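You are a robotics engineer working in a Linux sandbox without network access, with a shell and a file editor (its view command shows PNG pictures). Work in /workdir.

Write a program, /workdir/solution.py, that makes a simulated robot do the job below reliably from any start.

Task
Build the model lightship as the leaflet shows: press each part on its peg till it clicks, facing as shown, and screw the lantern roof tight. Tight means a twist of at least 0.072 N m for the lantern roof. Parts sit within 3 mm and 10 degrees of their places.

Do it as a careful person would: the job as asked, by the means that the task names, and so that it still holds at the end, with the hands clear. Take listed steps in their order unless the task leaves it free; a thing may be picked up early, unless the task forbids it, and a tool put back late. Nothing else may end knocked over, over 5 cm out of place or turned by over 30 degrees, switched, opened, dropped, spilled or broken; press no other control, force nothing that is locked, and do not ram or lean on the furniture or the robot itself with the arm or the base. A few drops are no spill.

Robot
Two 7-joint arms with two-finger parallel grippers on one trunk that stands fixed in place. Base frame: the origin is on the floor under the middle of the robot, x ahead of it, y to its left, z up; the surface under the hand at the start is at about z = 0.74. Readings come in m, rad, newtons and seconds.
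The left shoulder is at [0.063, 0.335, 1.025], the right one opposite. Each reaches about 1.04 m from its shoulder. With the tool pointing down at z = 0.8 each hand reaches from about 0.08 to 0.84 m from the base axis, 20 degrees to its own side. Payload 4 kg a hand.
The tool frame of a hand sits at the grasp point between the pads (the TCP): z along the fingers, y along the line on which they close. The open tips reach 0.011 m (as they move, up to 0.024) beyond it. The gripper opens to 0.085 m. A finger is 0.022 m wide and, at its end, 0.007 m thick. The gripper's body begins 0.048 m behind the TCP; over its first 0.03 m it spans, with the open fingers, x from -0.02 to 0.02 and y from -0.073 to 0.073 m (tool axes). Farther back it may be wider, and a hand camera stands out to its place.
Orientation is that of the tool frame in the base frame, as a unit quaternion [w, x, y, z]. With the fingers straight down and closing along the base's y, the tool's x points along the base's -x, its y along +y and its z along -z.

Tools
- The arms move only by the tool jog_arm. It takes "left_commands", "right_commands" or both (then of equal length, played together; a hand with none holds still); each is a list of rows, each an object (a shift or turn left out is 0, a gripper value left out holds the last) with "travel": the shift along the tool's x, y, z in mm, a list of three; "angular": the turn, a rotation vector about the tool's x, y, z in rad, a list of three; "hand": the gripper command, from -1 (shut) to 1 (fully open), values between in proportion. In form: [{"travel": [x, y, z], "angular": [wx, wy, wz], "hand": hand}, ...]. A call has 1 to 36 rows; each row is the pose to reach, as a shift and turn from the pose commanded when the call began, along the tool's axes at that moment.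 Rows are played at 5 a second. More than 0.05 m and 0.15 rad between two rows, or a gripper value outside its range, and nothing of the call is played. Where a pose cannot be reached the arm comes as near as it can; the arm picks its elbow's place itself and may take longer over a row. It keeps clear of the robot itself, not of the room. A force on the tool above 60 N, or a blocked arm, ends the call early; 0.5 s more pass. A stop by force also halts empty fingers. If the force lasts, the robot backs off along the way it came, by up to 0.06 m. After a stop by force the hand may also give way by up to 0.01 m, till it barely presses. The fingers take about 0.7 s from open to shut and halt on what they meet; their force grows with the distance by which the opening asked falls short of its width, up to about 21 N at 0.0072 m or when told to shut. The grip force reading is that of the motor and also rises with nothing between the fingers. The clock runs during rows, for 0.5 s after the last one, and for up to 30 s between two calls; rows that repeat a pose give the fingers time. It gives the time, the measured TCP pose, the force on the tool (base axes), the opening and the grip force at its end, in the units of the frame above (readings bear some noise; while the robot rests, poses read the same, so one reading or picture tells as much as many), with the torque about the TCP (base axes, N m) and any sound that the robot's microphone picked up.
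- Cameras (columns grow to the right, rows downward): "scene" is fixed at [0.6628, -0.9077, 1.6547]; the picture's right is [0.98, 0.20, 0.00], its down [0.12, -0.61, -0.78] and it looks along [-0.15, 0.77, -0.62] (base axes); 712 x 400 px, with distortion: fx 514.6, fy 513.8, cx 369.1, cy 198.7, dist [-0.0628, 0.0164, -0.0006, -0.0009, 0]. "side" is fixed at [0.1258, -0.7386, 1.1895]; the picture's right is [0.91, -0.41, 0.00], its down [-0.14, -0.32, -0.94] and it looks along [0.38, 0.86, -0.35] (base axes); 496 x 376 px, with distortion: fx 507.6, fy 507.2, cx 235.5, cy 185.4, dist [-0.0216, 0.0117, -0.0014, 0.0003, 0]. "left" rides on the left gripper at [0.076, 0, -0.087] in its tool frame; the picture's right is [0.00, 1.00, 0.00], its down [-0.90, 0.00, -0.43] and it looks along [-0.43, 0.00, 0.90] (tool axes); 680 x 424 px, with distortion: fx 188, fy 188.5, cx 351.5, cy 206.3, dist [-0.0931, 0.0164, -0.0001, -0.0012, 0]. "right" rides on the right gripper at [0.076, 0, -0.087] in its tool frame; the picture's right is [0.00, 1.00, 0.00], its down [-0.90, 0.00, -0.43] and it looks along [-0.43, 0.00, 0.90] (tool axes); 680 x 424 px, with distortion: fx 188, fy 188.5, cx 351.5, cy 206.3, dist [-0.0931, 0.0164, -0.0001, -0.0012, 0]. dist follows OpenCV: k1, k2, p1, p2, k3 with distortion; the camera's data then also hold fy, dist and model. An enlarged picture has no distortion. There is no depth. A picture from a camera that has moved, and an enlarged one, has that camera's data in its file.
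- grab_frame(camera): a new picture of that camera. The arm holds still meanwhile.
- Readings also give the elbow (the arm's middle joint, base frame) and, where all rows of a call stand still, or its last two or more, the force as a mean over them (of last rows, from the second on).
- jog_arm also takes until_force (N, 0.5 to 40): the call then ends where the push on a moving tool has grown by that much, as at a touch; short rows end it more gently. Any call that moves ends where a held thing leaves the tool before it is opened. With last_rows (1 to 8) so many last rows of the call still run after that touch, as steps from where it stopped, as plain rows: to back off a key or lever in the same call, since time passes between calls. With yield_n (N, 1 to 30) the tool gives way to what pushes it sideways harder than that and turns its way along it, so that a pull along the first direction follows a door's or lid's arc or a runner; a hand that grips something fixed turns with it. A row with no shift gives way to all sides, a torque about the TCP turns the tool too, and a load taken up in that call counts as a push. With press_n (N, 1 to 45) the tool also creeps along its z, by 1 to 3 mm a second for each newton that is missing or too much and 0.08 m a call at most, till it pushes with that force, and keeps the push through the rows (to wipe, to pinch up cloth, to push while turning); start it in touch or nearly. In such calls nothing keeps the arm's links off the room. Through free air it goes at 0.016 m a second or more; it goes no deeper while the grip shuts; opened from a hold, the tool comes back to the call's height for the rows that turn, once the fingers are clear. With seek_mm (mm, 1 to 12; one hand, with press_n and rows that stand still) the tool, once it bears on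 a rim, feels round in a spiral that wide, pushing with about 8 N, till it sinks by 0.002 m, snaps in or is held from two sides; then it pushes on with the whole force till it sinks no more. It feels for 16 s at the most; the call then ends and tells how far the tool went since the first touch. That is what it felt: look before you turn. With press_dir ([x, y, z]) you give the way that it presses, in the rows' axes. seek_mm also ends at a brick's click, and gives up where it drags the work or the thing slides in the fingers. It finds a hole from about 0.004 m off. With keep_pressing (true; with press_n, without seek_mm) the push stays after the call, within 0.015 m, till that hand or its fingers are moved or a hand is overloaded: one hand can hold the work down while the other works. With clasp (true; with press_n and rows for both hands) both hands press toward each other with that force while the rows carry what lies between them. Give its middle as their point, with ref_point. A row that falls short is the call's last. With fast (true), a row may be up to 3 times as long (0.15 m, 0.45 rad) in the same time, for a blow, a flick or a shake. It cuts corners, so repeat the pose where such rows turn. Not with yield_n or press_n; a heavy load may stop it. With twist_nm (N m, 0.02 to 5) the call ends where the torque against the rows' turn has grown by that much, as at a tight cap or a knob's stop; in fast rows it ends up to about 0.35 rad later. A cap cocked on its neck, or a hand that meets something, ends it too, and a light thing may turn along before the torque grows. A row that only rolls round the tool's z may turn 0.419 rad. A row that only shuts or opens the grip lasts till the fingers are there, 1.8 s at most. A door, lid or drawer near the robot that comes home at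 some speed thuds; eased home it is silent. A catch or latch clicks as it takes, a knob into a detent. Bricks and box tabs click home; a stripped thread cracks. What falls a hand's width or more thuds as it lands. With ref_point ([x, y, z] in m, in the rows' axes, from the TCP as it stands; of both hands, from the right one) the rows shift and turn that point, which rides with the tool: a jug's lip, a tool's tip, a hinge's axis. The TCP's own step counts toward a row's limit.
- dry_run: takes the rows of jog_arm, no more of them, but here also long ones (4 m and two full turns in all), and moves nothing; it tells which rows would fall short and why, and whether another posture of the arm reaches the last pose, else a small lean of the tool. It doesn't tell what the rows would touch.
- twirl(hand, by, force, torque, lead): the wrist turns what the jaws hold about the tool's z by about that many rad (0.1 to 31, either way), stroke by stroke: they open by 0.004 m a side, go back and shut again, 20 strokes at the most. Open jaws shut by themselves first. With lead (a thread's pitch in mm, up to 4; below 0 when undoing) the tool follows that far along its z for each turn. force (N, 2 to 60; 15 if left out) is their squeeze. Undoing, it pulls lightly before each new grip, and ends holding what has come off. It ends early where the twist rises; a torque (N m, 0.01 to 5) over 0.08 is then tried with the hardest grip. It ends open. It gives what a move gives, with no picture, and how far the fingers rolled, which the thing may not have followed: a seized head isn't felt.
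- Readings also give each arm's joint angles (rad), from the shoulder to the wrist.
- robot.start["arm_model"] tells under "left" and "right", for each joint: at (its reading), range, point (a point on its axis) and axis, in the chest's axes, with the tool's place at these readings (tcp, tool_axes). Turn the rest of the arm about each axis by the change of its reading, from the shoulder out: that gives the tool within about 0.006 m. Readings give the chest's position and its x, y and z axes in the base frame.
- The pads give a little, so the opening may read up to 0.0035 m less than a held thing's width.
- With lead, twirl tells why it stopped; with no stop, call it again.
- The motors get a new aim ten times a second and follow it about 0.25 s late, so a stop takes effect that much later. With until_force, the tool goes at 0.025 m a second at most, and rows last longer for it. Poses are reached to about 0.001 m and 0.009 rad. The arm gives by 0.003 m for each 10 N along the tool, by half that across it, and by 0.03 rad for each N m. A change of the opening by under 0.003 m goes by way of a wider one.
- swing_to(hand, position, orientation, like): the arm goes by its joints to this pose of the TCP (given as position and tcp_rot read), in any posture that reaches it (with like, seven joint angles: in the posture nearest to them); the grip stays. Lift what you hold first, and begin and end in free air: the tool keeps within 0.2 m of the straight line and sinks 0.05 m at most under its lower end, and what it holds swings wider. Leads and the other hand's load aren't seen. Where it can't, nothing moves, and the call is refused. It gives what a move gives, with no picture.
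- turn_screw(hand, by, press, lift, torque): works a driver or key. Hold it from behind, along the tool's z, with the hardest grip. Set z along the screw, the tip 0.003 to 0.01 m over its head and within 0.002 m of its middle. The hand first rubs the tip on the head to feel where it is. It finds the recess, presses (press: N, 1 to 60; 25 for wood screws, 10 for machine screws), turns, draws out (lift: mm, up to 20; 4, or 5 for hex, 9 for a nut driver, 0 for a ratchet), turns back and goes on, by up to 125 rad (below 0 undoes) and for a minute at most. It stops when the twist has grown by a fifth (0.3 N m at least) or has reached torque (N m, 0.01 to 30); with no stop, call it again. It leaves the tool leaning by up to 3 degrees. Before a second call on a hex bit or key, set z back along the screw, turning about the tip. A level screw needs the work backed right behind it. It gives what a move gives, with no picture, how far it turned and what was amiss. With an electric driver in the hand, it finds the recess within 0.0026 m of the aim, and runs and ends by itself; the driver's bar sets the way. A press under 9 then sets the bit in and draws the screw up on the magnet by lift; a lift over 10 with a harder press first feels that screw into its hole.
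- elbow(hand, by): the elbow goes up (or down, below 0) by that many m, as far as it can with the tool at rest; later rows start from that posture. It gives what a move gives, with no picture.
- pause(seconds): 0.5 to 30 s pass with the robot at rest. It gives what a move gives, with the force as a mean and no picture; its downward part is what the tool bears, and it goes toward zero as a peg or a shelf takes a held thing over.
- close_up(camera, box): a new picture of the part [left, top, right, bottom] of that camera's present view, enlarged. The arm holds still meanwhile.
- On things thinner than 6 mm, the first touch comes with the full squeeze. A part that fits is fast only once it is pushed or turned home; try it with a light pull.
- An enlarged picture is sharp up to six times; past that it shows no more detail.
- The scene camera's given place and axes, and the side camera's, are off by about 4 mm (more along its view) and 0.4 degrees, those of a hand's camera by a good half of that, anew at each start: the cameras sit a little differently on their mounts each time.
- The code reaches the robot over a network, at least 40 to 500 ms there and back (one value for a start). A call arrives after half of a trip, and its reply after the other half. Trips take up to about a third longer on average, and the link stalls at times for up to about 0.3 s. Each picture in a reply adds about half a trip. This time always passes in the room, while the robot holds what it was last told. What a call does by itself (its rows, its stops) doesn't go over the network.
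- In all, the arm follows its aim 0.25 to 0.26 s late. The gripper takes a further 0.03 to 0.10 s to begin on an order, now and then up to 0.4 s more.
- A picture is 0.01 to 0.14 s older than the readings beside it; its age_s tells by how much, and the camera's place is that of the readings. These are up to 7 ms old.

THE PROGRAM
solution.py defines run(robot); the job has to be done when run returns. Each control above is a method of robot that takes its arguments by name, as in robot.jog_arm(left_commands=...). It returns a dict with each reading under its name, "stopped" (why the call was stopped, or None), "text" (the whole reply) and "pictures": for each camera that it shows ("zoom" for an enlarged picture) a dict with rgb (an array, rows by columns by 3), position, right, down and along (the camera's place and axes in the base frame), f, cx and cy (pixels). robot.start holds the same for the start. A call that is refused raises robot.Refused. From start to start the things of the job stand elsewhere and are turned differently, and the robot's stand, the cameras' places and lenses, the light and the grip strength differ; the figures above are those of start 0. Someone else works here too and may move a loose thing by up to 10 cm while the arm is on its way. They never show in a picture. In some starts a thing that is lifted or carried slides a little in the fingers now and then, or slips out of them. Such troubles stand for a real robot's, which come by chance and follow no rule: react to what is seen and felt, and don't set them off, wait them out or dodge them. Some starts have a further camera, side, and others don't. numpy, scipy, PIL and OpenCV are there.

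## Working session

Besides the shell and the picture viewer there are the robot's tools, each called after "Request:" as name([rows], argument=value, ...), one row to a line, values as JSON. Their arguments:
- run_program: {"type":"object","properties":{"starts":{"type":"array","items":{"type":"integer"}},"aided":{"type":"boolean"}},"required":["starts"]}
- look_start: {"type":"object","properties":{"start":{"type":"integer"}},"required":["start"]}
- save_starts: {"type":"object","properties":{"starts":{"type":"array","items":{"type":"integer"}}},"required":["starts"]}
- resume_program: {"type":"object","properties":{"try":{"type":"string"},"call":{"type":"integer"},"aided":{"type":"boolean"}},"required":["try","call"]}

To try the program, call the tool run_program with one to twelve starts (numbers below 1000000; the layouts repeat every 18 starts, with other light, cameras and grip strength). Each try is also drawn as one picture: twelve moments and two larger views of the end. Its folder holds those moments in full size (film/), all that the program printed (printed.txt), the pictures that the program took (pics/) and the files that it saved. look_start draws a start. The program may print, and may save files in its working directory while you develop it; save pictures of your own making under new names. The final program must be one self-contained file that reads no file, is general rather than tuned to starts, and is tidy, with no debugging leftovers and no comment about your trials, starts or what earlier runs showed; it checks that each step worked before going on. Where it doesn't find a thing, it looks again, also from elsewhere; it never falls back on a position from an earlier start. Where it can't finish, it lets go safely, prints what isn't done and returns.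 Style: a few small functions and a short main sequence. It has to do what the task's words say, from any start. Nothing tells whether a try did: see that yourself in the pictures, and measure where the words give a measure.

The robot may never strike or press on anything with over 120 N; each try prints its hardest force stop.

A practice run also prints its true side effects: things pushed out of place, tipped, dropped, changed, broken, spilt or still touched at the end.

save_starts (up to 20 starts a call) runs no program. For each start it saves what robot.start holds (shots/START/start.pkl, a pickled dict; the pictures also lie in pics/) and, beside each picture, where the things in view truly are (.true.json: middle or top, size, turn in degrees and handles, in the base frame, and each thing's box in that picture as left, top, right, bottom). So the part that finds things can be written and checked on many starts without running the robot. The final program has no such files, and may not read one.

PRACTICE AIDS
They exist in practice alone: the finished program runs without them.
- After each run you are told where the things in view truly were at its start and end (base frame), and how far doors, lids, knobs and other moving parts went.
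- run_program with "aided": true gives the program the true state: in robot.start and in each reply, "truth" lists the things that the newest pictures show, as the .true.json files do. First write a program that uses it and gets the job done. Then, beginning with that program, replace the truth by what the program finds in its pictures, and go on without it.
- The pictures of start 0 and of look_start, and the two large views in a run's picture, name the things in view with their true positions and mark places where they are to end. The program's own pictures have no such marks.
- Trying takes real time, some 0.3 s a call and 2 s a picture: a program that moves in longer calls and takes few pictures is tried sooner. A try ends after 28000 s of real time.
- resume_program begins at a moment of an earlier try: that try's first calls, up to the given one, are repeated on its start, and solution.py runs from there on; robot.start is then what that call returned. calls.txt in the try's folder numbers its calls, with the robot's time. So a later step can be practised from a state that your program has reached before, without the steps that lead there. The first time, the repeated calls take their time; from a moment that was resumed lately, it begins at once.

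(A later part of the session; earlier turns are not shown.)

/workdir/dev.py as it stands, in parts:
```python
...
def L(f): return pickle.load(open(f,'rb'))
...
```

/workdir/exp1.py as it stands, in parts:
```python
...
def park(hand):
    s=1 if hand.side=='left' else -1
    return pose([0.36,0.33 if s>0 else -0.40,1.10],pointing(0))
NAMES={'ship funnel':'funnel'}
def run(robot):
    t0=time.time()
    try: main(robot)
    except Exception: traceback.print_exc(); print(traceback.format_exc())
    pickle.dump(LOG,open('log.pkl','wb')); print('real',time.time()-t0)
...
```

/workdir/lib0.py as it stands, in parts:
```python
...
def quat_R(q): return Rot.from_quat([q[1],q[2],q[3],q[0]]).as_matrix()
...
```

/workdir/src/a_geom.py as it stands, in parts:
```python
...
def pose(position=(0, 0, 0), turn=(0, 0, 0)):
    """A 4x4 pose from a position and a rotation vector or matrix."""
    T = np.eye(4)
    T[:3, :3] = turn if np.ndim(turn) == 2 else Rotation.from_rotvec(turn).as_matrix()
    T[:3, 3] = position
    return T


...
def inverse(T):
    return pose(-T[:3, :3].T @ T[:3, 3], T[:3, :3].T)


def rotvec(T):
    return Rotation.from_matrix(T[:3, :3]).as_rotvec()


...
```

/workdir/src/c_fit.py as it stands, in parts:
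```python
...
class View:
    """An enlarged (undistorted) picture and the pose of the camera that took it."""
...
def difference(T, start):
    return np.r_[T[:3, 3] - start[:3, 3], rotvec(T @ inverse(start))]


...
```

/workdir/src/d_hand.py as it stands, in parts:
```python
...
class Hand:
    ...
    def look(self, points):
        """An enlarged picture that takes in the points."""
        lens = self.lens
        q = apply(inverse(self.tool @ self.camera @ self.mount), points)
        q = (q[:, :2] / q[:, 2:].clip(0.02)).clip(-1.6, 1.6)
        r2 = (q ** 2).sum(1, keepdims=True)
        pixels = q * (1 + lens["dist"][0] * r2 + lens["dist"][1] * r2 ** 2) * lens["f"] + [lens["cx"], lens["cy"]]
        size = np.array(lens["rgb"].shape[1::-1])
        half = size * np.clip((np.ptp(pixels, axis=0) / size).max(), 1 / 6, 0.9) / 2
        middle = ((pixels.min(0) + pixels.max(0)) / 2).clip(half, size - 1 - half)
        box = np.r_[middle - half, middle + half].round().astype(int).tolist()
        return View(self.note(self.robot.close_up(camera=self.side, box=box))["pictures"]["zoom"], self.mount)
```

```bash
cd /workdir; python - <<'E'
from dev import *
for s in range(0,18,2):
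    st=L(f'shots/{s}/start.pkl')
    for k in ('left','right'):
        m=st['arm_model'][k]
        T=pose(st['chest position'],np.array(st['chest axes']).T)@pose(m['tcp'],np.array(m['tool_axes']).T)
        C=inverse(T)@View(st['pictures'][k]).camera
        print(s,k,C[:3,3]*1e3,rotvec(C)*1e3,(T[:3,3]-st[k+'_position'])*1e3, st['pictures'][k]['f'])
print(st['arm_model']['right']['axis'])
import lib0
for s in (0,14):
  A=[]
  for d in L(f'runs/007_start{s}/data.pkl'):
    r=d[-1]; T=pose(r['left_position'],lib0.quat_R(r['left_tcp_rot'])); C=inverse(T)@View(d[2]).camera; A.append(np.r_[C[:3,3],rotvec(C)]*1e3)
  print(np.median(A,0),np.std(A,0))
E
```

```text
0 left [ 75.565   0.535 -86.73 ] [-350.758 -349.437 1540.808] [0.2 0.  0. ] 188.0
0 right [ 76.      1.009 -86.9  ] [-350.692 -349.311 1541.05 ] [0.  0.1 0. ] 188.0
2 left [ 75.392   0.192 -86.7  ] [-347.726 -349.547 1543.451] [-0.108 -0.011 -0.1  ] 188.0
2 right [ 75.685   0.661 -86.9  ] [-347.714 -349.202 1543.413] [-0.014  0.2    0.   ] 188.0
4 left [ 75.609   0.689 -86.607] [-347.323 -348.544 1542.95 ] [ 0.318 -0.028 -0.1  ] 188.0
4 right [ 75.818   1.115 -86.906] [-347.229 -349.132 1542.925] [ 0.127 -0.018 -0.1  ] 188.0
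6 left [ 75.489  -0.231 -86.908] [-348.649 -349.829 1542.967] [-0.003  0.092 -0.1  ] 188.0
6 right [ 74.842  -0.417 -86.707] [-348.399 -349.888 1543.18 ] [-0.35  -0.023  0.1  ] 188.0
8 left [ 75.348   0.073 -86.845] [-348.844 -350.354 1542.516] [ 0.1  0.  -0. ] 188.0
8 right [ 74.883   0.4   -87.015] [-348.411 -350.924 1542.525] [ 0.  -0.1 -0.1] 188.0
10 left [ 76.235   0.245 -87.092] [-348.636 -348.288 1543.336] [ 0.126 -0.008  0.   ] 188.0
10 right [ 76.596  -0.189 -86.908] [-349.083 -348.307 1543.352] [ 0.105 -0.05   0.1  ] 188.0
12 left [ 76.317  -0.339 -86.884] [-348.885 -347.559 1542.549] [ 0.  -0.2 -0.1] 188.0
12 right [ 76.6    -0.684 -87.   ] [-348.883 -347.596 1542.527] [ 0.3 -0.3  0.1] 188.0
14 left [ 76.005   0.227 -86.584] [-348.739 -349.096 1543.871] [-0.2  0.   0. ] 188.0
14 right [ 76.291   0.417 -86.708] [-349.059 -348.792 1543.781] [ 0.1  0.  -0.1] 188.0
16 left [ 76.276   0.452 -86.731] [-349.318 -350.106 1541.585] [ 0.212 -0.001 -0.   ] 188.0
16 right [ 76.674   0.555 -87.184] [-349.223 -350.039 1541.868] [ 0.07  0.07 -0.1 ] 188.0
[[0.0, 0.0, 1.0], [0.1904, 0.9817, 0.0], [-0.2935, 0.0569, -0.9543], [-0.537, 0.816, 0.2139], [-0.7988, -0.5734, 0.1822], [-0.5831, 0.8124, 0.0002], [-0.0011, -0.001, 1.0]]
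[  75.658   -0.3    -86.708 -347.206 -348.215 1541.221] [0.289 0.268 0.274 1.058 0.777 0.732]
[  75.426   -0.152  -86.946 -347.149 -349.901 1544.153] [0.241 0.218 0.199 0.887 0.847 0.564]
```

```bash
cd /workdir; python - <<'E'
from dev import *
import lib0
N=pose([0.0758,0,-0.0868],np.array([-348.8,-348.8,1542.7])*1e-3)
for s in (0,14):
  st=L(f'shots/{s}/start.pkl')
  for k in ('left','right'):
    T=pose(st[k+'_position'],lib0.quat_R(st[k+'_tcp_rot'])); print(k,difference(View(st['pictures'][k]).camera,T@N)*1e3)
  for d in L(f'runs/007_start{s}/data.pkl')[:18]:
    o=[]
    for r in (d[3],d[-1]):
      T=pose(r['left_position'],lib0.quat_R(r['left_tcp_rot'])); o.append(difference(View(d[2]).camera,T@N)*1e3)
    print(round(d[5],1),d[6],o[0].round(1),o[1].round(1),d[2].get('age_s'))
print(d[2].keys())
E
```

```text
left [ 0.4    0.5   -0.1    0.848 -2.163  1.804]
right [-0.2    1.1    0.1    0.634 -1.625  1.595]
0 0 [-0.   0.5  0.2  1.3 -1.5  1.6] [ 0.   0.2 -0.3  1.3  0.5  1.6] 0.052
0 0 [ 0.1  0.3 -0.3  1.1 -1.5  2.2] [ 0.4  0.3 -0.6  1.1  0.5  2.2] 0.048
0 0 [-0.1  0.4  0.1  1.1 -1.4  2.1] [-0.6  0.4  0.3  1.1 -3.4  2.1] 0.033
0 0 [ 0.1  0.1  0.   0.6 -1.9  0.7] [ 0.2  0.8 -0.4  0.6  0.1  2.7] 0.048
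0 0 [-0.2  0.7  0.6 -0.2 -2.6  2. ] [-0.2  0.3  0.2  1.8 -0.6  2. ] 0.02
0 0 [-0.1  0.4  0.1  0.4 -2.6  1. ] [-0.2  0.9  0.3  0.4 -2.6  3. ] 0.048
1.2 0 [-0.1  0.5 -0.   1.  -2.5  1.7] [ 0.1  0.5 -0.4  1.6  0.3  4.4] 0.041
2.2 0 [-0.   0.4 -0.2 -0.6 -0.4  2.3] [ 0.1  0.5 -0.5 -0.6 -0.4  2.3] 0.044
-1.2 0 [ 0.1  0.6 -0.  -0.4 -1.7  2.7] [-0.2  0.6 -0.3 -0.4 -1.7  1.1] 0.043
-2.4 0 [ 0.4  0.7  0.   0.1 -0.5  0.6] [ 0.5  0.6 -0.2  1.9  0.2  0.6] 0.035
0 0.35 [-0.1 -0.1  0.1  1.3 -1.6  0.3] [-0.1  0.3 -0.1  0.9 -1.6  2.3] 0.051
0 -0.35 [ 0.3  0.3 -0.1  0.6 -0.8  2.7] [ 0.3  0.3  0.   0.6 -0.8  2.7] 0.049
0 0 [-0.   0.5 -0.5  0.6 -0.5  1.9] [-0.3  0.5  0.1  0.6 -2.5  1.9] 0.044
0 0 [-0.2  0.7 -0.2  1.  -1.6  1.6] [-0.1  0.8 -0.2  1.  -1.6  1.6] 0.05
0 0 [-0.2  0.6 -0.1  1.1 -1.7  1.5] [-0.2  0.6 -0.1  1.1 -1.7  1.5] 0.045
0 0 [-0.2  0.2  0.   1.  -1.3  1.2] [-0.2  0.2 -0.2  1.  -1.3  1.2] 0.031
0 0 [-0.2  0.3  0.1  0.8 -1.6  1.4] [-0.3  0.4  0.1  0.8 -1.6  1.4] 0.047
0 0 [ 0.1  0.3  0.1  1.3 -1.6  1.2] [ 0.1  0.3  0.2  1.3 -1.6  1.2] 0.033
left [-0.327  0.2   -0.148 -0.26   0.822 -0.498]
right [-0.4    0.4   -0.2    0.604 -0.194 -1.025]
0 0 [-0.2  0.5  0.3 -0.3  0.2 -1.2] [-0.3  0.2  0.   1.7  0.2 -1.2] 0.041
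0 0 [-0.2  0.4  0.  -0.3 -0.1 -1.5] [ 0.   0.6 -0.2 -0.3 -0.1 -1.5] 0.041
0 0 [-0.3  0.4  0.1 -0.3  1.1 -1.3] [-1.   0.3  0.3 -0.3 -0.9 -1.3] 0.031
0 0 [-0.4  0.  -0.2  1.3 -0.2 -1. ] [-0.2  0.5 -0.4 -0.7 -0.2 -1. ] 0.032
0 0 [-0.4  0.5  0.1  0.1 -0.2 -1.3] [-0.5  0.1 -0.2  2.1 -0.2 -1.3] 0.045
0 0 [-0.4  0.3 -0.2  1.3  1.5 -1.2] [-0.5  0.7  0.2 -0.7 -0.5 -1.2] 0.035
1.2 0 [-0.   0.   0.3  1.4  0.4 -3.4] [-0.1  0.   0.1  1.4  0.4 -0.6] 0.03
2.2 0 [ 0.1  0.1 -0.  -2.3 -0.3 -1.7] [ 0.1  0.2 -0.2  0.4  0.6  0.1] 0.027
-1.2 0 [ 0.3  0.3  0.1 -0.3 -1.2 -0. ] [ 0.2  0.2  0.1 -0.3 -1.2 -1.7] 0.022
-2.4 0 [-0.3  0.4 -0.2  0.1 -0.9 -2.5] [-0.1  0.1 -0.4  2.  -0.1 -2.5] 0.041
0 0.35 [-0.2 -0.1 -0.1  1.8  0.  -1. ] [-0.4  0.2  0.2 -0.5 -1.9  0.6] 0.031
0 -0.35 [-0.   0.2  0.2  1.  -0.7 -1.4] [-0.   0.3  0.3  1.  -0.7 -1.4] 0.049
0 0 [ 0.   0.2 -0.1  1.6  0.9 -1.9] [-0.4  0.2  0.3  1.6 -1.1 -1.9] 0.025
0 0 [-0.6  0.1  0.2  1.5 -0.4 -1.9] [-0.6  0.1  0.1  1.5 -0.4 -1.9] 0.05
0 0 [-0.6  0.1  0.2  1.4 -0.5 -2. ] [-0.6  0.1  0.2  1.4 -0.5 -2. ] 0.018
0 0 [-0.3 -0.   0.2  1.7 -0.5 -1.9] [-0.4 -0.   0.1  1.7 -0.5 -1.9] 0.03
0 0 [-0.4 -0.   0.2  1.7 -0.6 -1.9] [-0.4 -0.   0.2  1.7 -0.6 -1.9] 0.031
0 0 [-0.4 -0.   0.2  1.7 -0.6 -1.9] [-0.4 -0.   0.2  1.7 -0.6 -1.9] 0.032
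dict_keys(['position', 'right', 'down', 'along', 'f', 'cx', 'cy', 'age_s', 'rgb'])
```

```bash
cd /workdir; sed -i 's/return View(self.note(self.robot.close_up(camera=self.side, box=box))\["pictures"\]/return View(self.robot.close_up(camera=self.side, box=box)["pictures"]/' src/d_hand.py; sed -i 's/return pose(\[0.36,0.33 if s>0 else -0.40,1.10\]/return pose([0.41,0.33 if s>0 else -0.40,1.08]/; s/except Exception: traceback.print_exc(); print/except Exception: print/' exp1.py; cat src/*.py exp1.py > solution.py
```

```text
(no output)
```

Request:
run_program(starts=[0], aided=true)

```text
start 0: the program ran to its end; ended at 767 s after 462 calls; force stops 0; side effects: none; picture: runs/009_start0/film.png
truly, at the start (base frame, m): lightship hull middle [0.554, 0.11, 0.771], turned -88.0 degrees; railed gallery middle [0.716, -0.142, 0.746], turned -119.0 degrees; beacon lens middle [0.488, -0.234, 0.749], turned -159.0 degrees; lantern sleeve middle [0.403, 0.023, 0.753], turned -96.0 degrees; deckhouse middle [0.414, 0.181, 0.755], turned -28.0 degrees; windlass middle [0.548, 0.436, 0.75], turned -2.0 degrees; lifeboat middle [0.332, -0.018, 0.747], turned 72.0 degrees; lifeboat middle [0.361, 0.369, 0.747], turned 50.0 degrees; ventilator middle [0.298, 0.302, 0.757], turned -33.0 degrees; ventilator middle [0.381, -0.02, 0.757], turned -178.0 degrees; wheelhouse middle [0.394, -0.075, 0.751], turned -42.0 degrees; ship funnel middle [0.438, 0.379, 0.761], turned -124.0 degrees; fog horn middle [0.494, 0.464, 0.757], turned -177.0 degrees; light tower middle [0.412, 0.26, 0.793], turned -27.0 degrees; lantern roof middle [0.297, 0.114, 0.752], turned 37.0 degrees; mast middle [0.493, -0.19, 0.8], turned -90.0 degrees
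truly, at the end (base frame, m): lightship hull middle [0.554, 0.114, 0.771], turned -89.0 degrees; railed gallery middle [0.555, 0.09, 0.868], turned -139.0 degrees; beacon lens middle [0.555, 0.102, 0.875], turned -38.0 degrees; lantern sleeve middle [0.556, 0.086, 0.886], turned 154.0 degrees; deckhouse middle [0.553, 0.169, 0.805], turned -89.0 degrees; windlass middle [0.557, -0.034, 0.8], turned 91.0 degrees; lifeboat middle [0.572, 0.242, 0.797], turned 91.0 degrees; lifeboat middle [0.532, 0.241, 0.797], turned -89.0 degrees; ventilator middle [0.535, 0.041, 0.807], turned -94.0 degrees; ventilator middle [0.575, 0.042, 0.807], turned -88.0 degrees; wheelhouse middle [0.554, 0.143, 0.823], turned -89.0 degrees; ship funnel middle [0.553, 0.173, 0.833], turned 135.0 degrees; fog horn middle [0.552, 0.203, 0.83], turned -89.0 degrees; light tower middle [0.554, 0.089, 0.844], turned -43.0 degrees; lantern roof middle [0.435, 0.015, 0.75], turned 107.0 degrees; mast middle [0.662, 0.28, 0.746], turned 30.0 degrees
 asked; the commanded pose now lies on the row's line, as far along as the tool got | {'hardest press of base, trunk or arm so far': '70 N', 'stops so far': 5, 'stopped in row 1 (left hand)': "the force on the tool changed by as much as was asked; the commanded pose now lies on the row's line, as far along as the tool got"}
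 after [0.1, -0.1, -0.0] 0.06
== 16 mast right cost 0.1 tilt 0 w 12.0 26.0 head 15 32 plan s 0.1 t 669.8
 seen [2.2, 1.6, -0.0] 0.0 sup 0.27 open 26.3 elbow [0.2879, -0.2409, 1.3643]
 arrive [-0.2, 0.3, -0.4, -8.2, 0.9, 5.2] -> [-0.1, -0.6, -0.0] [-0.5, 0.4, -0.4]
 grip 11.5 21.0 [0.8, 0.1, 0.8] [-0.1, -0.4, -0.0]
 in grip [0.4, -0.2, 91.1] planned [0.0, -0.0, 91.1] -0.0 sup 0.23
 hover part [0.5, -0.2, 0.0] 0.0 sup 0.27 seat [0.2, 0.3, -0.0] sup 0.14 open 11.5
 arrive [0.1, -0.4, -0.6, 4.4, 4.6, 2.4]
  above rel [-0.7, 0.2, 13.7] F [-0.5, -0.2, -0.1] M [0.01, 0.03, -0.01] open 11.5 t 744.1 stopped: None | {'hardest press of base, trunk or arm so far': '70 N', 'stops so far': 6}
  touch rel [0.9, 0.2, 12.0] F [-0.4, 0.3, -0.2] M [0.04, -0.03, 0.02] open 11.5 t 745.3 stopped: stopped in row 3 (right hand): the force on the tool changed by as much as was asked; the commanded pose now lies on the row's line, as far along as the tool got | {'hardest press of base, trunk or arm so far': '70 N', 'stops so far': 6, 'stopped in row 3 (right hand)': "the force on the tool changed by as much as was asked; the commanded pose now lies on the row's line, as far along as the tool got"}
  seek rel [3.7, 2.7, -1.8] F [-1.7, 0.4, 1.3] M [-0.04, 0.01, 0.0] open 11.5 t 755.6 stopped: stopped in row 3 (right hand): it sank and bears again, or is held from two sides; the commanded pose is now the measured one | {'the right tool went since the first touch': [0.0016, 0.0017, -0.0136], 'the left upper arm leant on something, up to 4 N': '', 'heard': 'snap', 'hardest press of base, trunk or arm so far': '70 N', 'stops so far': 6, 'stopped in row 3 (right hand)': 'it sank and bears again, or is held from two sides; the commanded pose is now the measured one'}
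  press rel [7.5, 5.0, -12.6] F [-2.7, -0.8, 16.0] M [0.0, 0.04, -0.02] open 11.2 t 757.4 stopped: None | {'hardest press of base, trunk or arm so far': '70 N', 'stops so far': 6}
  pull rel [7.3, 5.0, -12.7] F [-2.1, -0.8, 12.3] M [0.02, 0.06, 0.02] open 11.2 t 759.0 stopped: None | {'hardest press of base, trunk or arm so far': '70 N', 'stops so far': 6}
 after [-0.0, 0.4, 0.0] 0.1
real 891.2835109233856
```

```bash
cd /workdir; sed -e "s/'hardest press of base, trunk or arm so far'/H/; s/'stops so far'/S/; s/the force on the tool changed by as much as was asked; the commanded pose now lies on the row's line, as far along as the tool got/FORCE/g; s/; the commanded pose is now the measured one//g; s/, 'stopped in row[^}]*}/}/; s/stopped: None//; s/stopped: stopped in row//; s/the \(left\|right\) tool went since the first touch/went/" runs/009_start0/printed.txt | grep -v "^left_\|^right_\|^chest" | cut -c1-260 | head -150
```

```text
[-0.098, 0.11, 0.117, 1.634, -0.01, 1.398, 0.211] [0.1038, -0.3397, 1.442]
[0.387, 0.093, 0.436, 1.66, -0.04, 1.4, 0.054] [0.1009, 0.32, 1.4436]
left [554.4, 110.3, 739.9] -87.627478100156 [-1.9, -1.5, -0.4] [-0.9, 3.5, 1.9] 39.5
skip 130 0
skip 150 1.2
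right [553.8, 112.8, 739.8] -87.6806866701 [-0.8, -3.7, -2.2] [-10.1, -8.9, 3.4] 65.0
== 0 windlass left cost 0.9 tilt 0 w 16.0 30.0 head -92 2 plan s 0.1 t 45.2
 seen [0.1, 1.0, 0.0] 0.2 sup 0.63 open 30.1 elbow [0.3276, 0.384, 1.3449]
 arrive [-0.2, 0.6, -0.4, -0.0, -2.8, 2.3] -> [0.1, 0.6, -0.4] [-0.9, 0.2, 0.7]
 grip 15.8 20.6 [-0.6, -0.2, 0.1] [0.1, 0.6, -0.4]
 in grip [-0.3, -0.6, 28.4] planned [-0.0, -0.0, 28.0] 0.2 sup 0.56
 hover part [0.7, 0.0, 0.0] -0.1 sup 0.51 seat [-0.3, 0.3, 0.0] sup 0.28 open 15.8
 arrive [0.0, -0.1, -0.2, 3.4, -2.2, -7.1]
  above rel [0.2, 1.0, 7.7] F [-0.4, -1.1, 0.3] M [0.0, 0.02, -0.01] open 15.8 t 95.0  | {}
  touch rel [0.0, 0.2, 6.2] F [0.2, -1.1, 1.0] M [-0.01, 0.02, -0.02] open 15.8 t 96.2  3 (left hand): FORCE | {'stopped in row 3 (left hand)': "FORCE"}
t: 96.2
left joints allow a turn about the tool's z of: [4.189, -2.967]
stopped in row 3 (left hand): FORCE
  seek rel [-2.1, -3.4, 0.1] F [0.1, 0.3, 1.5] M [-0.06, 0.04, 0.07] open 15.8 t 103.3  3 (left hand): it sank and bears again, or is held from two sides | {'went': [-0.0028, -0.0036, -0.0056], 'heard': 'snap'}
t: 103.3
left joints allow a turn about the tool's z of: [4.189, -2.967]
went: [-0.0028, -0.0036, -0.0056]
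heard: snap
stopped in row 3 (left hand): it sank and bears again, or is held from two sides
  press rel [-2.1, -3.5, 0.1] F [-7.1, 7.2, 25.3] M [0.06, 0.22, 0.02] open 15.8 t 105.0  | {}
  pull rel [-2.1, -3.5, 0.0] F [-7.0, 5.2, 20.9] M [0.02, 0.17, 0.05] open 15.8 t 106.7  | {}
 after [-0.1, -0.2, -0.0] 0.13
== 1 deckhouse left cost 0.6 tilt 0 w 40.0 54.0 head -28 -88 plan s 0.1 t 109.7
 seen [0.6, 1.8, 0.0] 0.1 sup 0.35 open 54.5 elbow [0.2412, 0.2195, 1.3855]
 arrive [1.3, -0.7, -0.4, -4.8, -2.9, -3.6] -> [0.3, 0.1, -0.8] [-1.1, -0.4, 0.7]
 grip 40.1 20.7 [0.4, 0.4, -0.6] [0.3, 0.4, -0.8]
 in grip [-0.1, -0.5, 27.9] planned [0.0, -0.0, 27.1] 0.3 sup 0.2
 hover part [-0.4, -0.1, -0.0] 0.6 sup 0.35 seat [-0.2, -0.8, 0.1] sup 0.53 open 40.1
 arrive [0.7, -0.2, -1.0, 2.8, -5.2, 0.9]
  above rel [0.1, -0.0, 9.7] F [-0.6, 0.3, -0.6] M [-0.04, -0.01, -0.02] open 40.1 t 130.2  | {}
  touch rel [-0.4, -0.3, 7.9] F [-0.7, -0.3, 0.0] M [-0.05, 0.02, -0.01] open 40.1 t 131.3  3 (left hand): FORCE | {'stopped in row 3 (left hand)': "FORCE"}
  seek rel [-0.2, -2.3, -0.0] F [-0.3, 0.7, -0.7] M [0.05, 0.07, 0.01] open 40.1 t 136.3  3 (left hand): it sank and bears again, or is held from two sides | {'went': [0.0001, -0.0021, -0.0078], 'heard': 'snap'}
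  press rel [-0.2, -2.7, -2.6] F [-6.7, 2.0, 22.3] M [0.06, 0.24, -0.04] open 40.1 t 138.1  | {}
  pull rel [-0.2, -2.7, -2.7] F [-3.3, 1.8, 15.4] M [0.0, 0.19, -0.04] open 40.1 t 139.7  | {}
 after [0.3, -0.7, -0.0] 0.29
== 2 ventilator left cost 0.4 tilt 0 w 13.6 27.6 head -88 2 plan s 0.2 t 142.7
 seen [0.2, 0.6, -0.0] 0.4 sup 0.57 open 27.5 elbow [0.2366, 0.146, 1.3551]
 arrive [1.0, -0.4, -0.2, -2.8, -0.1, 4.5] -> [-0.4, 0.4, -0.2] [0.1, 1.6, 0.3]
 grip 13.2 20.8 [0.8, -0.8, -0.1] [-0.2, -0.0, -0.1]
 in grip [0.7, -0.4, 36.2] planned [-0.0, -0.3, 36.1] -1.6 sup 0.54
 hover part [0.7, -0.0, 0.0] 0.1 sup 0.25 seat [-0.6, -1.1, 0.0] sup 0.4 open 13.2
 arrive [-1.3, -0.7, -0.1, 2.5, -1.9, 3.4]
  above rel [0.4, 0.6, 9.7] F [-0.3, 0.7, 0.2] M [0.01, 0.03, -0.01] open 13.2 t 164.4  | {}
  touch rel [-0.1, 0.2, 6.3] F [-0.2, 0.4, 0.5] M [0.01, 0.02, 0.02] open 13.2 t 165.7  4 (left hand): FORCE | {'stopped in row 4 (left hand)': "FORCE"}
  seek rel [-0.8, -0.5, 0.1] F [-0.6, -0.2, 0.5] M [0.0, -0.05, -0.04] open 13.2 t 168.0  3 (left hand): it sank and bears again, or is held from two sides | {'went': [-0.0001, -0.0001, -0.0007], 'heard': 'snap'}
  press rel [0.1, -0.5, -1.8] F [-9.8, 3.8, 24.2] M [0.13, 0.12, -0.06] open 13.2 t 169.8  | {}
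  pull rel [0.1, -0.6, -1.8] F [-5.6, 3.4, 18.3] M [0.08, 0.08, 0.02] open 13.2 t 171.4  | {}
 after [-0.7, -0.1, 0.0] 0.53
== 3 ventilator right cost 1.0 tilt 0 w 13.6 27.6 head 57 2 plan s 0.0 t 71.7
 seen [0.1, 1.3, -0.0] 3.0 sup 0.34 open 28.3 elbow [0.1862, 0.017, 1.2212]
 arrive [-0.0, 0.7, -1.1, 4.5, 0.3, -0.1] -> [0.1, -0.1, -0.2] [0.2, -0.7, -0.4]
 grip 13.3 21.2 [0.8, -0.5, 0.0] [0.1, -0.1, -0.3]
 in grip [0.3, -0.5, 36.4] planned [-0.0, -0.3, 36.1] 4.2 sup 0.25
 hover part [0.1, -0.1, -0.0] 0.0 sup 0.28 seat [0.8, 0.7, 0.0] sup 0.55 open 13.3
 arrive [1.1, -1.2, -0.8, 2.1, 0.1, -2.0]
  above rel [0.2, 0.2, 9.4] F [-1.4, 0.0, -0.6] M [-0.02, -0.05, -0.02] open 13.3 t 201.3  | {}
  touch rel [0.2, -0.2, 6.1] F [-0.4, 0.2, 0.1] M [-0.04, 0.0, 0.02] open 13.3 t 202.8  5 (right hand): FORCE | {'stopped in row 5 (right hand)': "FORCE"}
  seek rel [0.8, -0.7, 0.2] F [0.1, 0.2, 1.2] M [-0.01, -0.03, -0.05] open 13.3 t 205.4  3 (right hand): it sank and bears again, or is held from two sides | {'went': [0.0002, -0.0003, -0.0008], 'heard': 'snap'}
  press rel [1.5, -0.7, -0.7] F [-7.4, -6.5, 23.8] M [-0.16, 0.12, -0.05] open 13.6 t 207.2  | {}
  pull rel [1.5, -0.7, -0.8] F [-5.6, -5.0, 19.1] M [-0.13, 0.04, -0.01] open 13.5 t 208.8  | {}
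 after [-0.4, -0.2, -0.0] 0.34
== 4 lifeboat left cost 0.7 tilt 0 w 15.6 29.6 head -108 -88 plan s 0.2 t 178.1
 seen [0.5, 0.2, -0.0] -0.1 sup 0.94 open 29.1 elbow [0.2182, 0.1498, 1.3679]
 arrive [-0.2, -1.1, -0.7, -2.8, 0.4, -5.0] -> [-0.3, 0.4, 0.1] [-0.1, 0.2, -0.6]
 grip 14.9 21.1 [-0.5, -0.8, 0.1] [-0.3, 0.4, 0.0]
 in grip [0.1, -0.1, 28.0] planned [0.0, -0.0, 28.0] 0.4 sup 0.43
 hover part [-0.0, -0.3, 0.0] 0.4 sup 0.46 seat [-0.7, -0.9, 0.0] sup 0.48 open 14.9
 arrive [0.2, 0.5, -0.2, -0.8, 0.7, -3.4]
  above rel [0.3, -0.5, 7.9] F [0.2, -0.6, 0.0] M [-0.02, 0.0, 0.01] open 14.9 t 238.3  | {}
  touch rel [-0.3, -0.2, 4.1] F [-0.4, -1.6, 0.2] M [-0.02, -0.01, 0.04] open 14.9 t 239.8  5 (left hand): FORCE | {'stopped in row 5 (left hand)': "FORCE"}
  seek rel [-0.3, -1.2, -0.4] F [0.8, -0.2, -0.3] M [0.02, 0.03, 0.01] open 14.9 t 242.2  3 (left hand): it sank and bears again, or is held from two sides | {'went': [0.0003, -0.0003, -0.001], 'heard': 'snap'}
  press rel [0.2, -1.5, -3.5] F [-8.1, 1.3, 24.3] M [0.01, 0.18, 0.0] open 15.2 t 243.9  | {}
  pull rel [0.1, -1.4, -3.5] F [-0.4, 0.3, 1.5] M [-0.01, 0.05, -0.01] open 14.9 t 245.7  5 (left hand): FORCE | {'heard': 'pop'}
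 after [0.3, -0.9, -0.0] 0.55
== 5 lifeboat left cost 1.7 tilt 0 w 15.6 29.6 head 50 -88 plan s 0.1 t 248.2
 seen [0.5, 1.6, -0.0] 0.5 sup 0.91 open 30.0 elbow [0.2403, 0.2801, 1.4018]
 arrive [-0.7, -0.7, -0.5, 2.8, 3.5, 5.4] -> [0.1, 0.2, 0.5] [0.2, 0.3, 0.4]
 grip 14.5 20.8 [-0.7, 0.7, -0.6] [0.1, 0.1, 0.4]
 in grip [0.5, -0.6, 27.6] planned [0.0, -0.0, 28.0] -0.1 sup 0.46
 hover part [-1.2, -0.1, -0.0] 0.6 sup 0.49 seat [0.1, -0.1, 0.0] sup 0.45 open 14.5
 arrive [-0.0, -0.6, 0.1, 7.1, -5.8, 2.5]
  above rel [0.1, -0.1, 7.4] F [-0.2, 0.3, 0.4] M [-0.04, -0.01, -0.01] open 14.5 t 272.9  | {}
  touch rel [0.6, -1.1, 3.8] F [0.0, -1.1, -0.4] M [-0.05, 0.0, 0.02] open 14.5 t 274.4  4 (left hand): FORCE | {'stopped in row 4 (left hand)': "FORCE"}
  seek rel [0.1, -1.7, -0.1] F [-0.7, -0.5, -0.3] M [0.05, -0.03, 0.0] open 14.5 t 276.6  3 (left hand): it sank and bears again, or is held from two sides | {'went': [0.0001, -0.0004, -0.0012], 'heard': 'snap'}
  press rel [1.6, -1.7, -3.2] F [-5.0, 1.5, 27.0] M [0.06, 0.16, 0.01] open 14.5 t 278.4  | {}
  pull rel [1.9, -1.6, -2.7] F [0.3, -0.3, 2.2] M [-0.04, -0.03, 0.0] open 14.5 t 279.7  3 (left hand): FORCE | {'heard': 'pop'}
 after [0.7, -0.6, -0.0] 0.24
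== 6 fog horn left cost 4.9 tilt 8 w 18.5 32.5 head -87 2 plan s 0.4 t 282.6
 seen [-2.5, 0.2, -0.0] 0.1 sup 0.69 open 32.4 elbow [0.3003, 0.3584, 1.3674]
 arrive [-1.2, 2.5, 0.6, 0.9, 0.9, 1.2] -> [0.5, -0.6, 0.6] [-0.1, -0.5, 0.7]
 grip 18.3 20.3 [-0.1, -0.1, -0.2] [0.5, -0.6, 0.6]
 in grip [4.3, 1.9, 36.4] planned [3.5, 2.7, 37.1] 0.3 sup 0.48
 hover part [0.5, -0.2, 0.0] 0.0 sup 0.57 seat [0.8, 0.1, -0.0] sup 0.27 open 18.3
 arrive [0.7, 0.2, -0.5, 2.7, 3.0, -5.7]
  above rel [0.5, 0.5, 7.7] F [0.7, -0.2, 0.1] M [0.02, -0.02, -0.03] open 18.3 t 304.5  | {}
  touch rel [1.3, -0.7, 5.9] F [0.4, -0.1, 0.6] M [-0.03, -0.05, 0.04] open 18.3 t 305.7  3 (left hand): FORCE | {'stopped in row 3 (left hand)': "FORCE"}
  seek rel [-0.7, 1.5, 0.0] F [-0.1, 0.0, 0.2] M [-0.04, -0.05, -0.04] open 18.3 t 310.1  3 (left hand): it sank and bears again, or is held from two sides | {'went': [-0.0023, 0.0015, -0.0056], 'heard': 'snap, pop'}
  press rel [0.2, 1.2, -0.7] F [-8.0, 2.5, 24.3] M [-0.04, 0.13, -0.08] open 18.3 t 311.8  | {}
  pull rel [0.2, 1.1, -0.7] F [-5.6, 1.4, 19.6] M [-0.04, 0.07, -0.09] open 18.3 t 313.5  | {}
 after [0.3, 1.0, -0.0] 0.64
== 7 funnel left cost 0.5 tilt 0 w 19.0 33.0 head 11 -88 plan s 0.1 t 316.9
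 seen [0.5, 1.1, -0.0] 0.0 sup 0.64 open 33.3 elbow [0.2638, 0.2896, 1.3895]
 arrive [-0.5, -0.5, 0.5, 4.2, -1.6, -6.4] -> [0.0, 0.4, 0.3] [-0.6, 0.1, 0.0]
 grip 18.9 21.0 [0.0, 0.5, -0.9] [0.0, 0.4, 0.4]
 in grip [-0.4, -1.0, 40.5] planned [0.0, -0.0, 40.9] 0.0 sup 0.53
 hover part [-0.8, 0.2, -0.0] 0.0 sup 0.43 seat [0.2, -0.7, 0.0] sup 0.48 open 18.9
 arrive [0.1, 0.2, 0.5, 6.8, -0.7, 5.1]
  above rel [0.5, -0.1, 10.0] F [1.0, -1.2, 0.6] M [0.0, -0.03, -0.01] open 18.9 t 338.5  | {}
  touch rel [0.5, 0.3, 0.3] F [1.6, -0.1, 0.9] M [0.01, -0.11, 0.01] open 18.9 t 340.7  8 (left hand): FORCE | {'heard': 'snap'}
  seek rel [4.1, 2.0, -0.1] F [-3.6, -2.6, 7.8] M [0.03, -0.06, 0.06] open 18.9 t 357.8  | {'went': [0.0041, 0.0022, -0.0002]}
  press rel [4.5, 2.2, -3.6] F [-6.6, 0.2, 20.3] M [-0.01, 0.2, 0.03] open 18.9 t 359.6  | {}
  pull rel [4.5, 2.2, -3.6] F [-6.2, 0.0, 16.5] M [-0.1, 0.1, -0.05] open 18.9 t 361.2  | {}
 after [0.2, 0.2, 0.0] 0.05
== 8 wheelhouse left cost 0.4 tilt 0 w 34.0 48.0 head -42 -88 plan s 0.1 t 364.2
 seen [0.8, 0.1, -0.0] 0.1 sup 0.39 open 47.5 elbow [0.2233, 0.0956, 1.3331]
 arrive [1.7, 0.1, 0.5, 3.0, -3.3, -1.5] -> [0.1, 0.3, -1.0] [0.4, 0.2, 0.5]
 grip 33.6 20.6 [-0.1, 0.7, 0.6] [0.2, 0.3, -1.1]
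 in grip [0.2, -1.2, 28.9] planned [0.0, -0.0, 27.8] -0.0 sup 0.4
 hover part [-0.1, -0.1, -0.0] -0.2 sup 0.41 seat [0.2, 0.5, 0.0] sup 0.08 open 33.6
 arrive [-1.1, 1.1, 0.8, -3.2, 3.4, 1.1]
  above rel [-0.8, 0.3, 8.4] F [-0.6, 0.5, 0.3] M [0.01, 0.02, 0.0] open 33.6 t 385.7  | {}
  touch rel [-0.5, 0.1, 5.9] F [0.3, 0.4, 0.2] M [-0.03, 0.02, 0.01] open 33.6 t 387.0  4 (left hand): FORCE | {'heard': 'snap'}
  seek rel [3.7, -0.5, 0.1] F [0.4, 0.0, 0.6] M [-0.03, -0.01, -0.02] open 33.6 t 392.6  3 (left hand): it sank and bears again, or is held from two sides | {'went': [0.0044, -0.0003, -0.0057], 'heard': 'snap, pop'}
  press rel [4.6, -1.0, -1.7] F [-8.7, 3.5, 24.3] M [0.03, 0.13, 0.0] open 33.6 t 394.4  | {}
  pull rel [4.7, -1.1, -1.7] F [-6.8, 1.9, 18.7] M [-0.03, 0.07, 0.1] open 33.6 t 396.1  | {}
 after [-0.9, -0.3, 0.0] 0.34
== 9 light tower left cost 0.1 tilt 0 w 24.5 38.5 head -12 -28 plan s 0.2 t 399.4
 seen [0.2, 0.6, 0.0] 0.0 sup 0.42 open 38.4 elbow [0.1879, 0.2974, 1.4225]
 arrive [-2.0, -0.3, 0.6, 0.0, 0.0, 3.0] -> [0.4, -0.8, 0.6] [0.8, 0.5, -0.2]
 grip 24.7 20.9 [0.3, 0.3, -0.7] [0.4, -0.8, 0.5]
 in grip [0.2, 0.1, 64.1] planned [0.0, -0.0, 64.6] -0.0 sup 0.17
 hover part [-0.3, -0.8, -0.0] 0.0 sup 0.57 seat [0.7, -0.2, 0.0] sup 0.21 open 24.7
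 arrive [-0.7, 0.1, -0.4, -6.3, 3.3, -4.8]
  above rel [0.5, -0.2, 12.8] F [1.4, -0.2, 0.1] M [0.02, 0.01, 0.0] open 24.7 t 421.1  | {}
  touch rel [0.9, -0.5, 10.1] F [0.2, -0.4, -0.6] M [0.01, 0.0, 0.0] open 24.7 t 422.5  4 (left hand): FORCE | {'stopped in row 4 (left hand)': "FORCE"}
  seek rel [1.9, 2.0, 0.0] F [-1.4, -0.5, 0.7] M [-0.03, -0.01, -0.01] open 24.7 t 428.2  3 (left hand): it sank and bears again, or is held from two sides | {'went': [0.0006, 0.0034, -0.0099], 'heard': 'snap'}
  press rel [2.0, 1.8, 0.0] F [-7.5, 3.8, 24.4] M [0.08, 0.18, -0.03] open 24.7 t 430.0  | {}
  pull rel [2.0, 1.8, 0.0] F [-6.0, 1.8, 17.7] M [0.02, 0.11, -0.01] open 24.7 t 431.7  | {}
 after [-0.0, 0.1, 0.0] 0.1
== 10 railed gallery right cost 1.7 tilt 0 w 46.0 60.0 head -59 47 plan s 0.6 t 216.2
 seen [1.8, 0.5, 0.0] 0.0 sup 0.24 open 60.3 elbow [0.4123, -0.1736, 1.1938]
 arrive [0.7, -0.1, -0.8, 1.0, 1.7, 4.1] -> [0.6, 0.3, 0.5] [-0.7, 0.4, -0.9]
 grip 46.0 20.8 [0.2, 0.9, -0.9] [0.6, 0.4, 0.4]
 in grip [-0.3, -0.7, 23.8] planned [0.0, -0.0, 24.2] -0.0 sup 0.26
 hover part [0.1, -0.1, -0.0] 0.0 sup 0.22 seat [-0.3, 0.8, 0.0] sup 0.23 open 46.0
```

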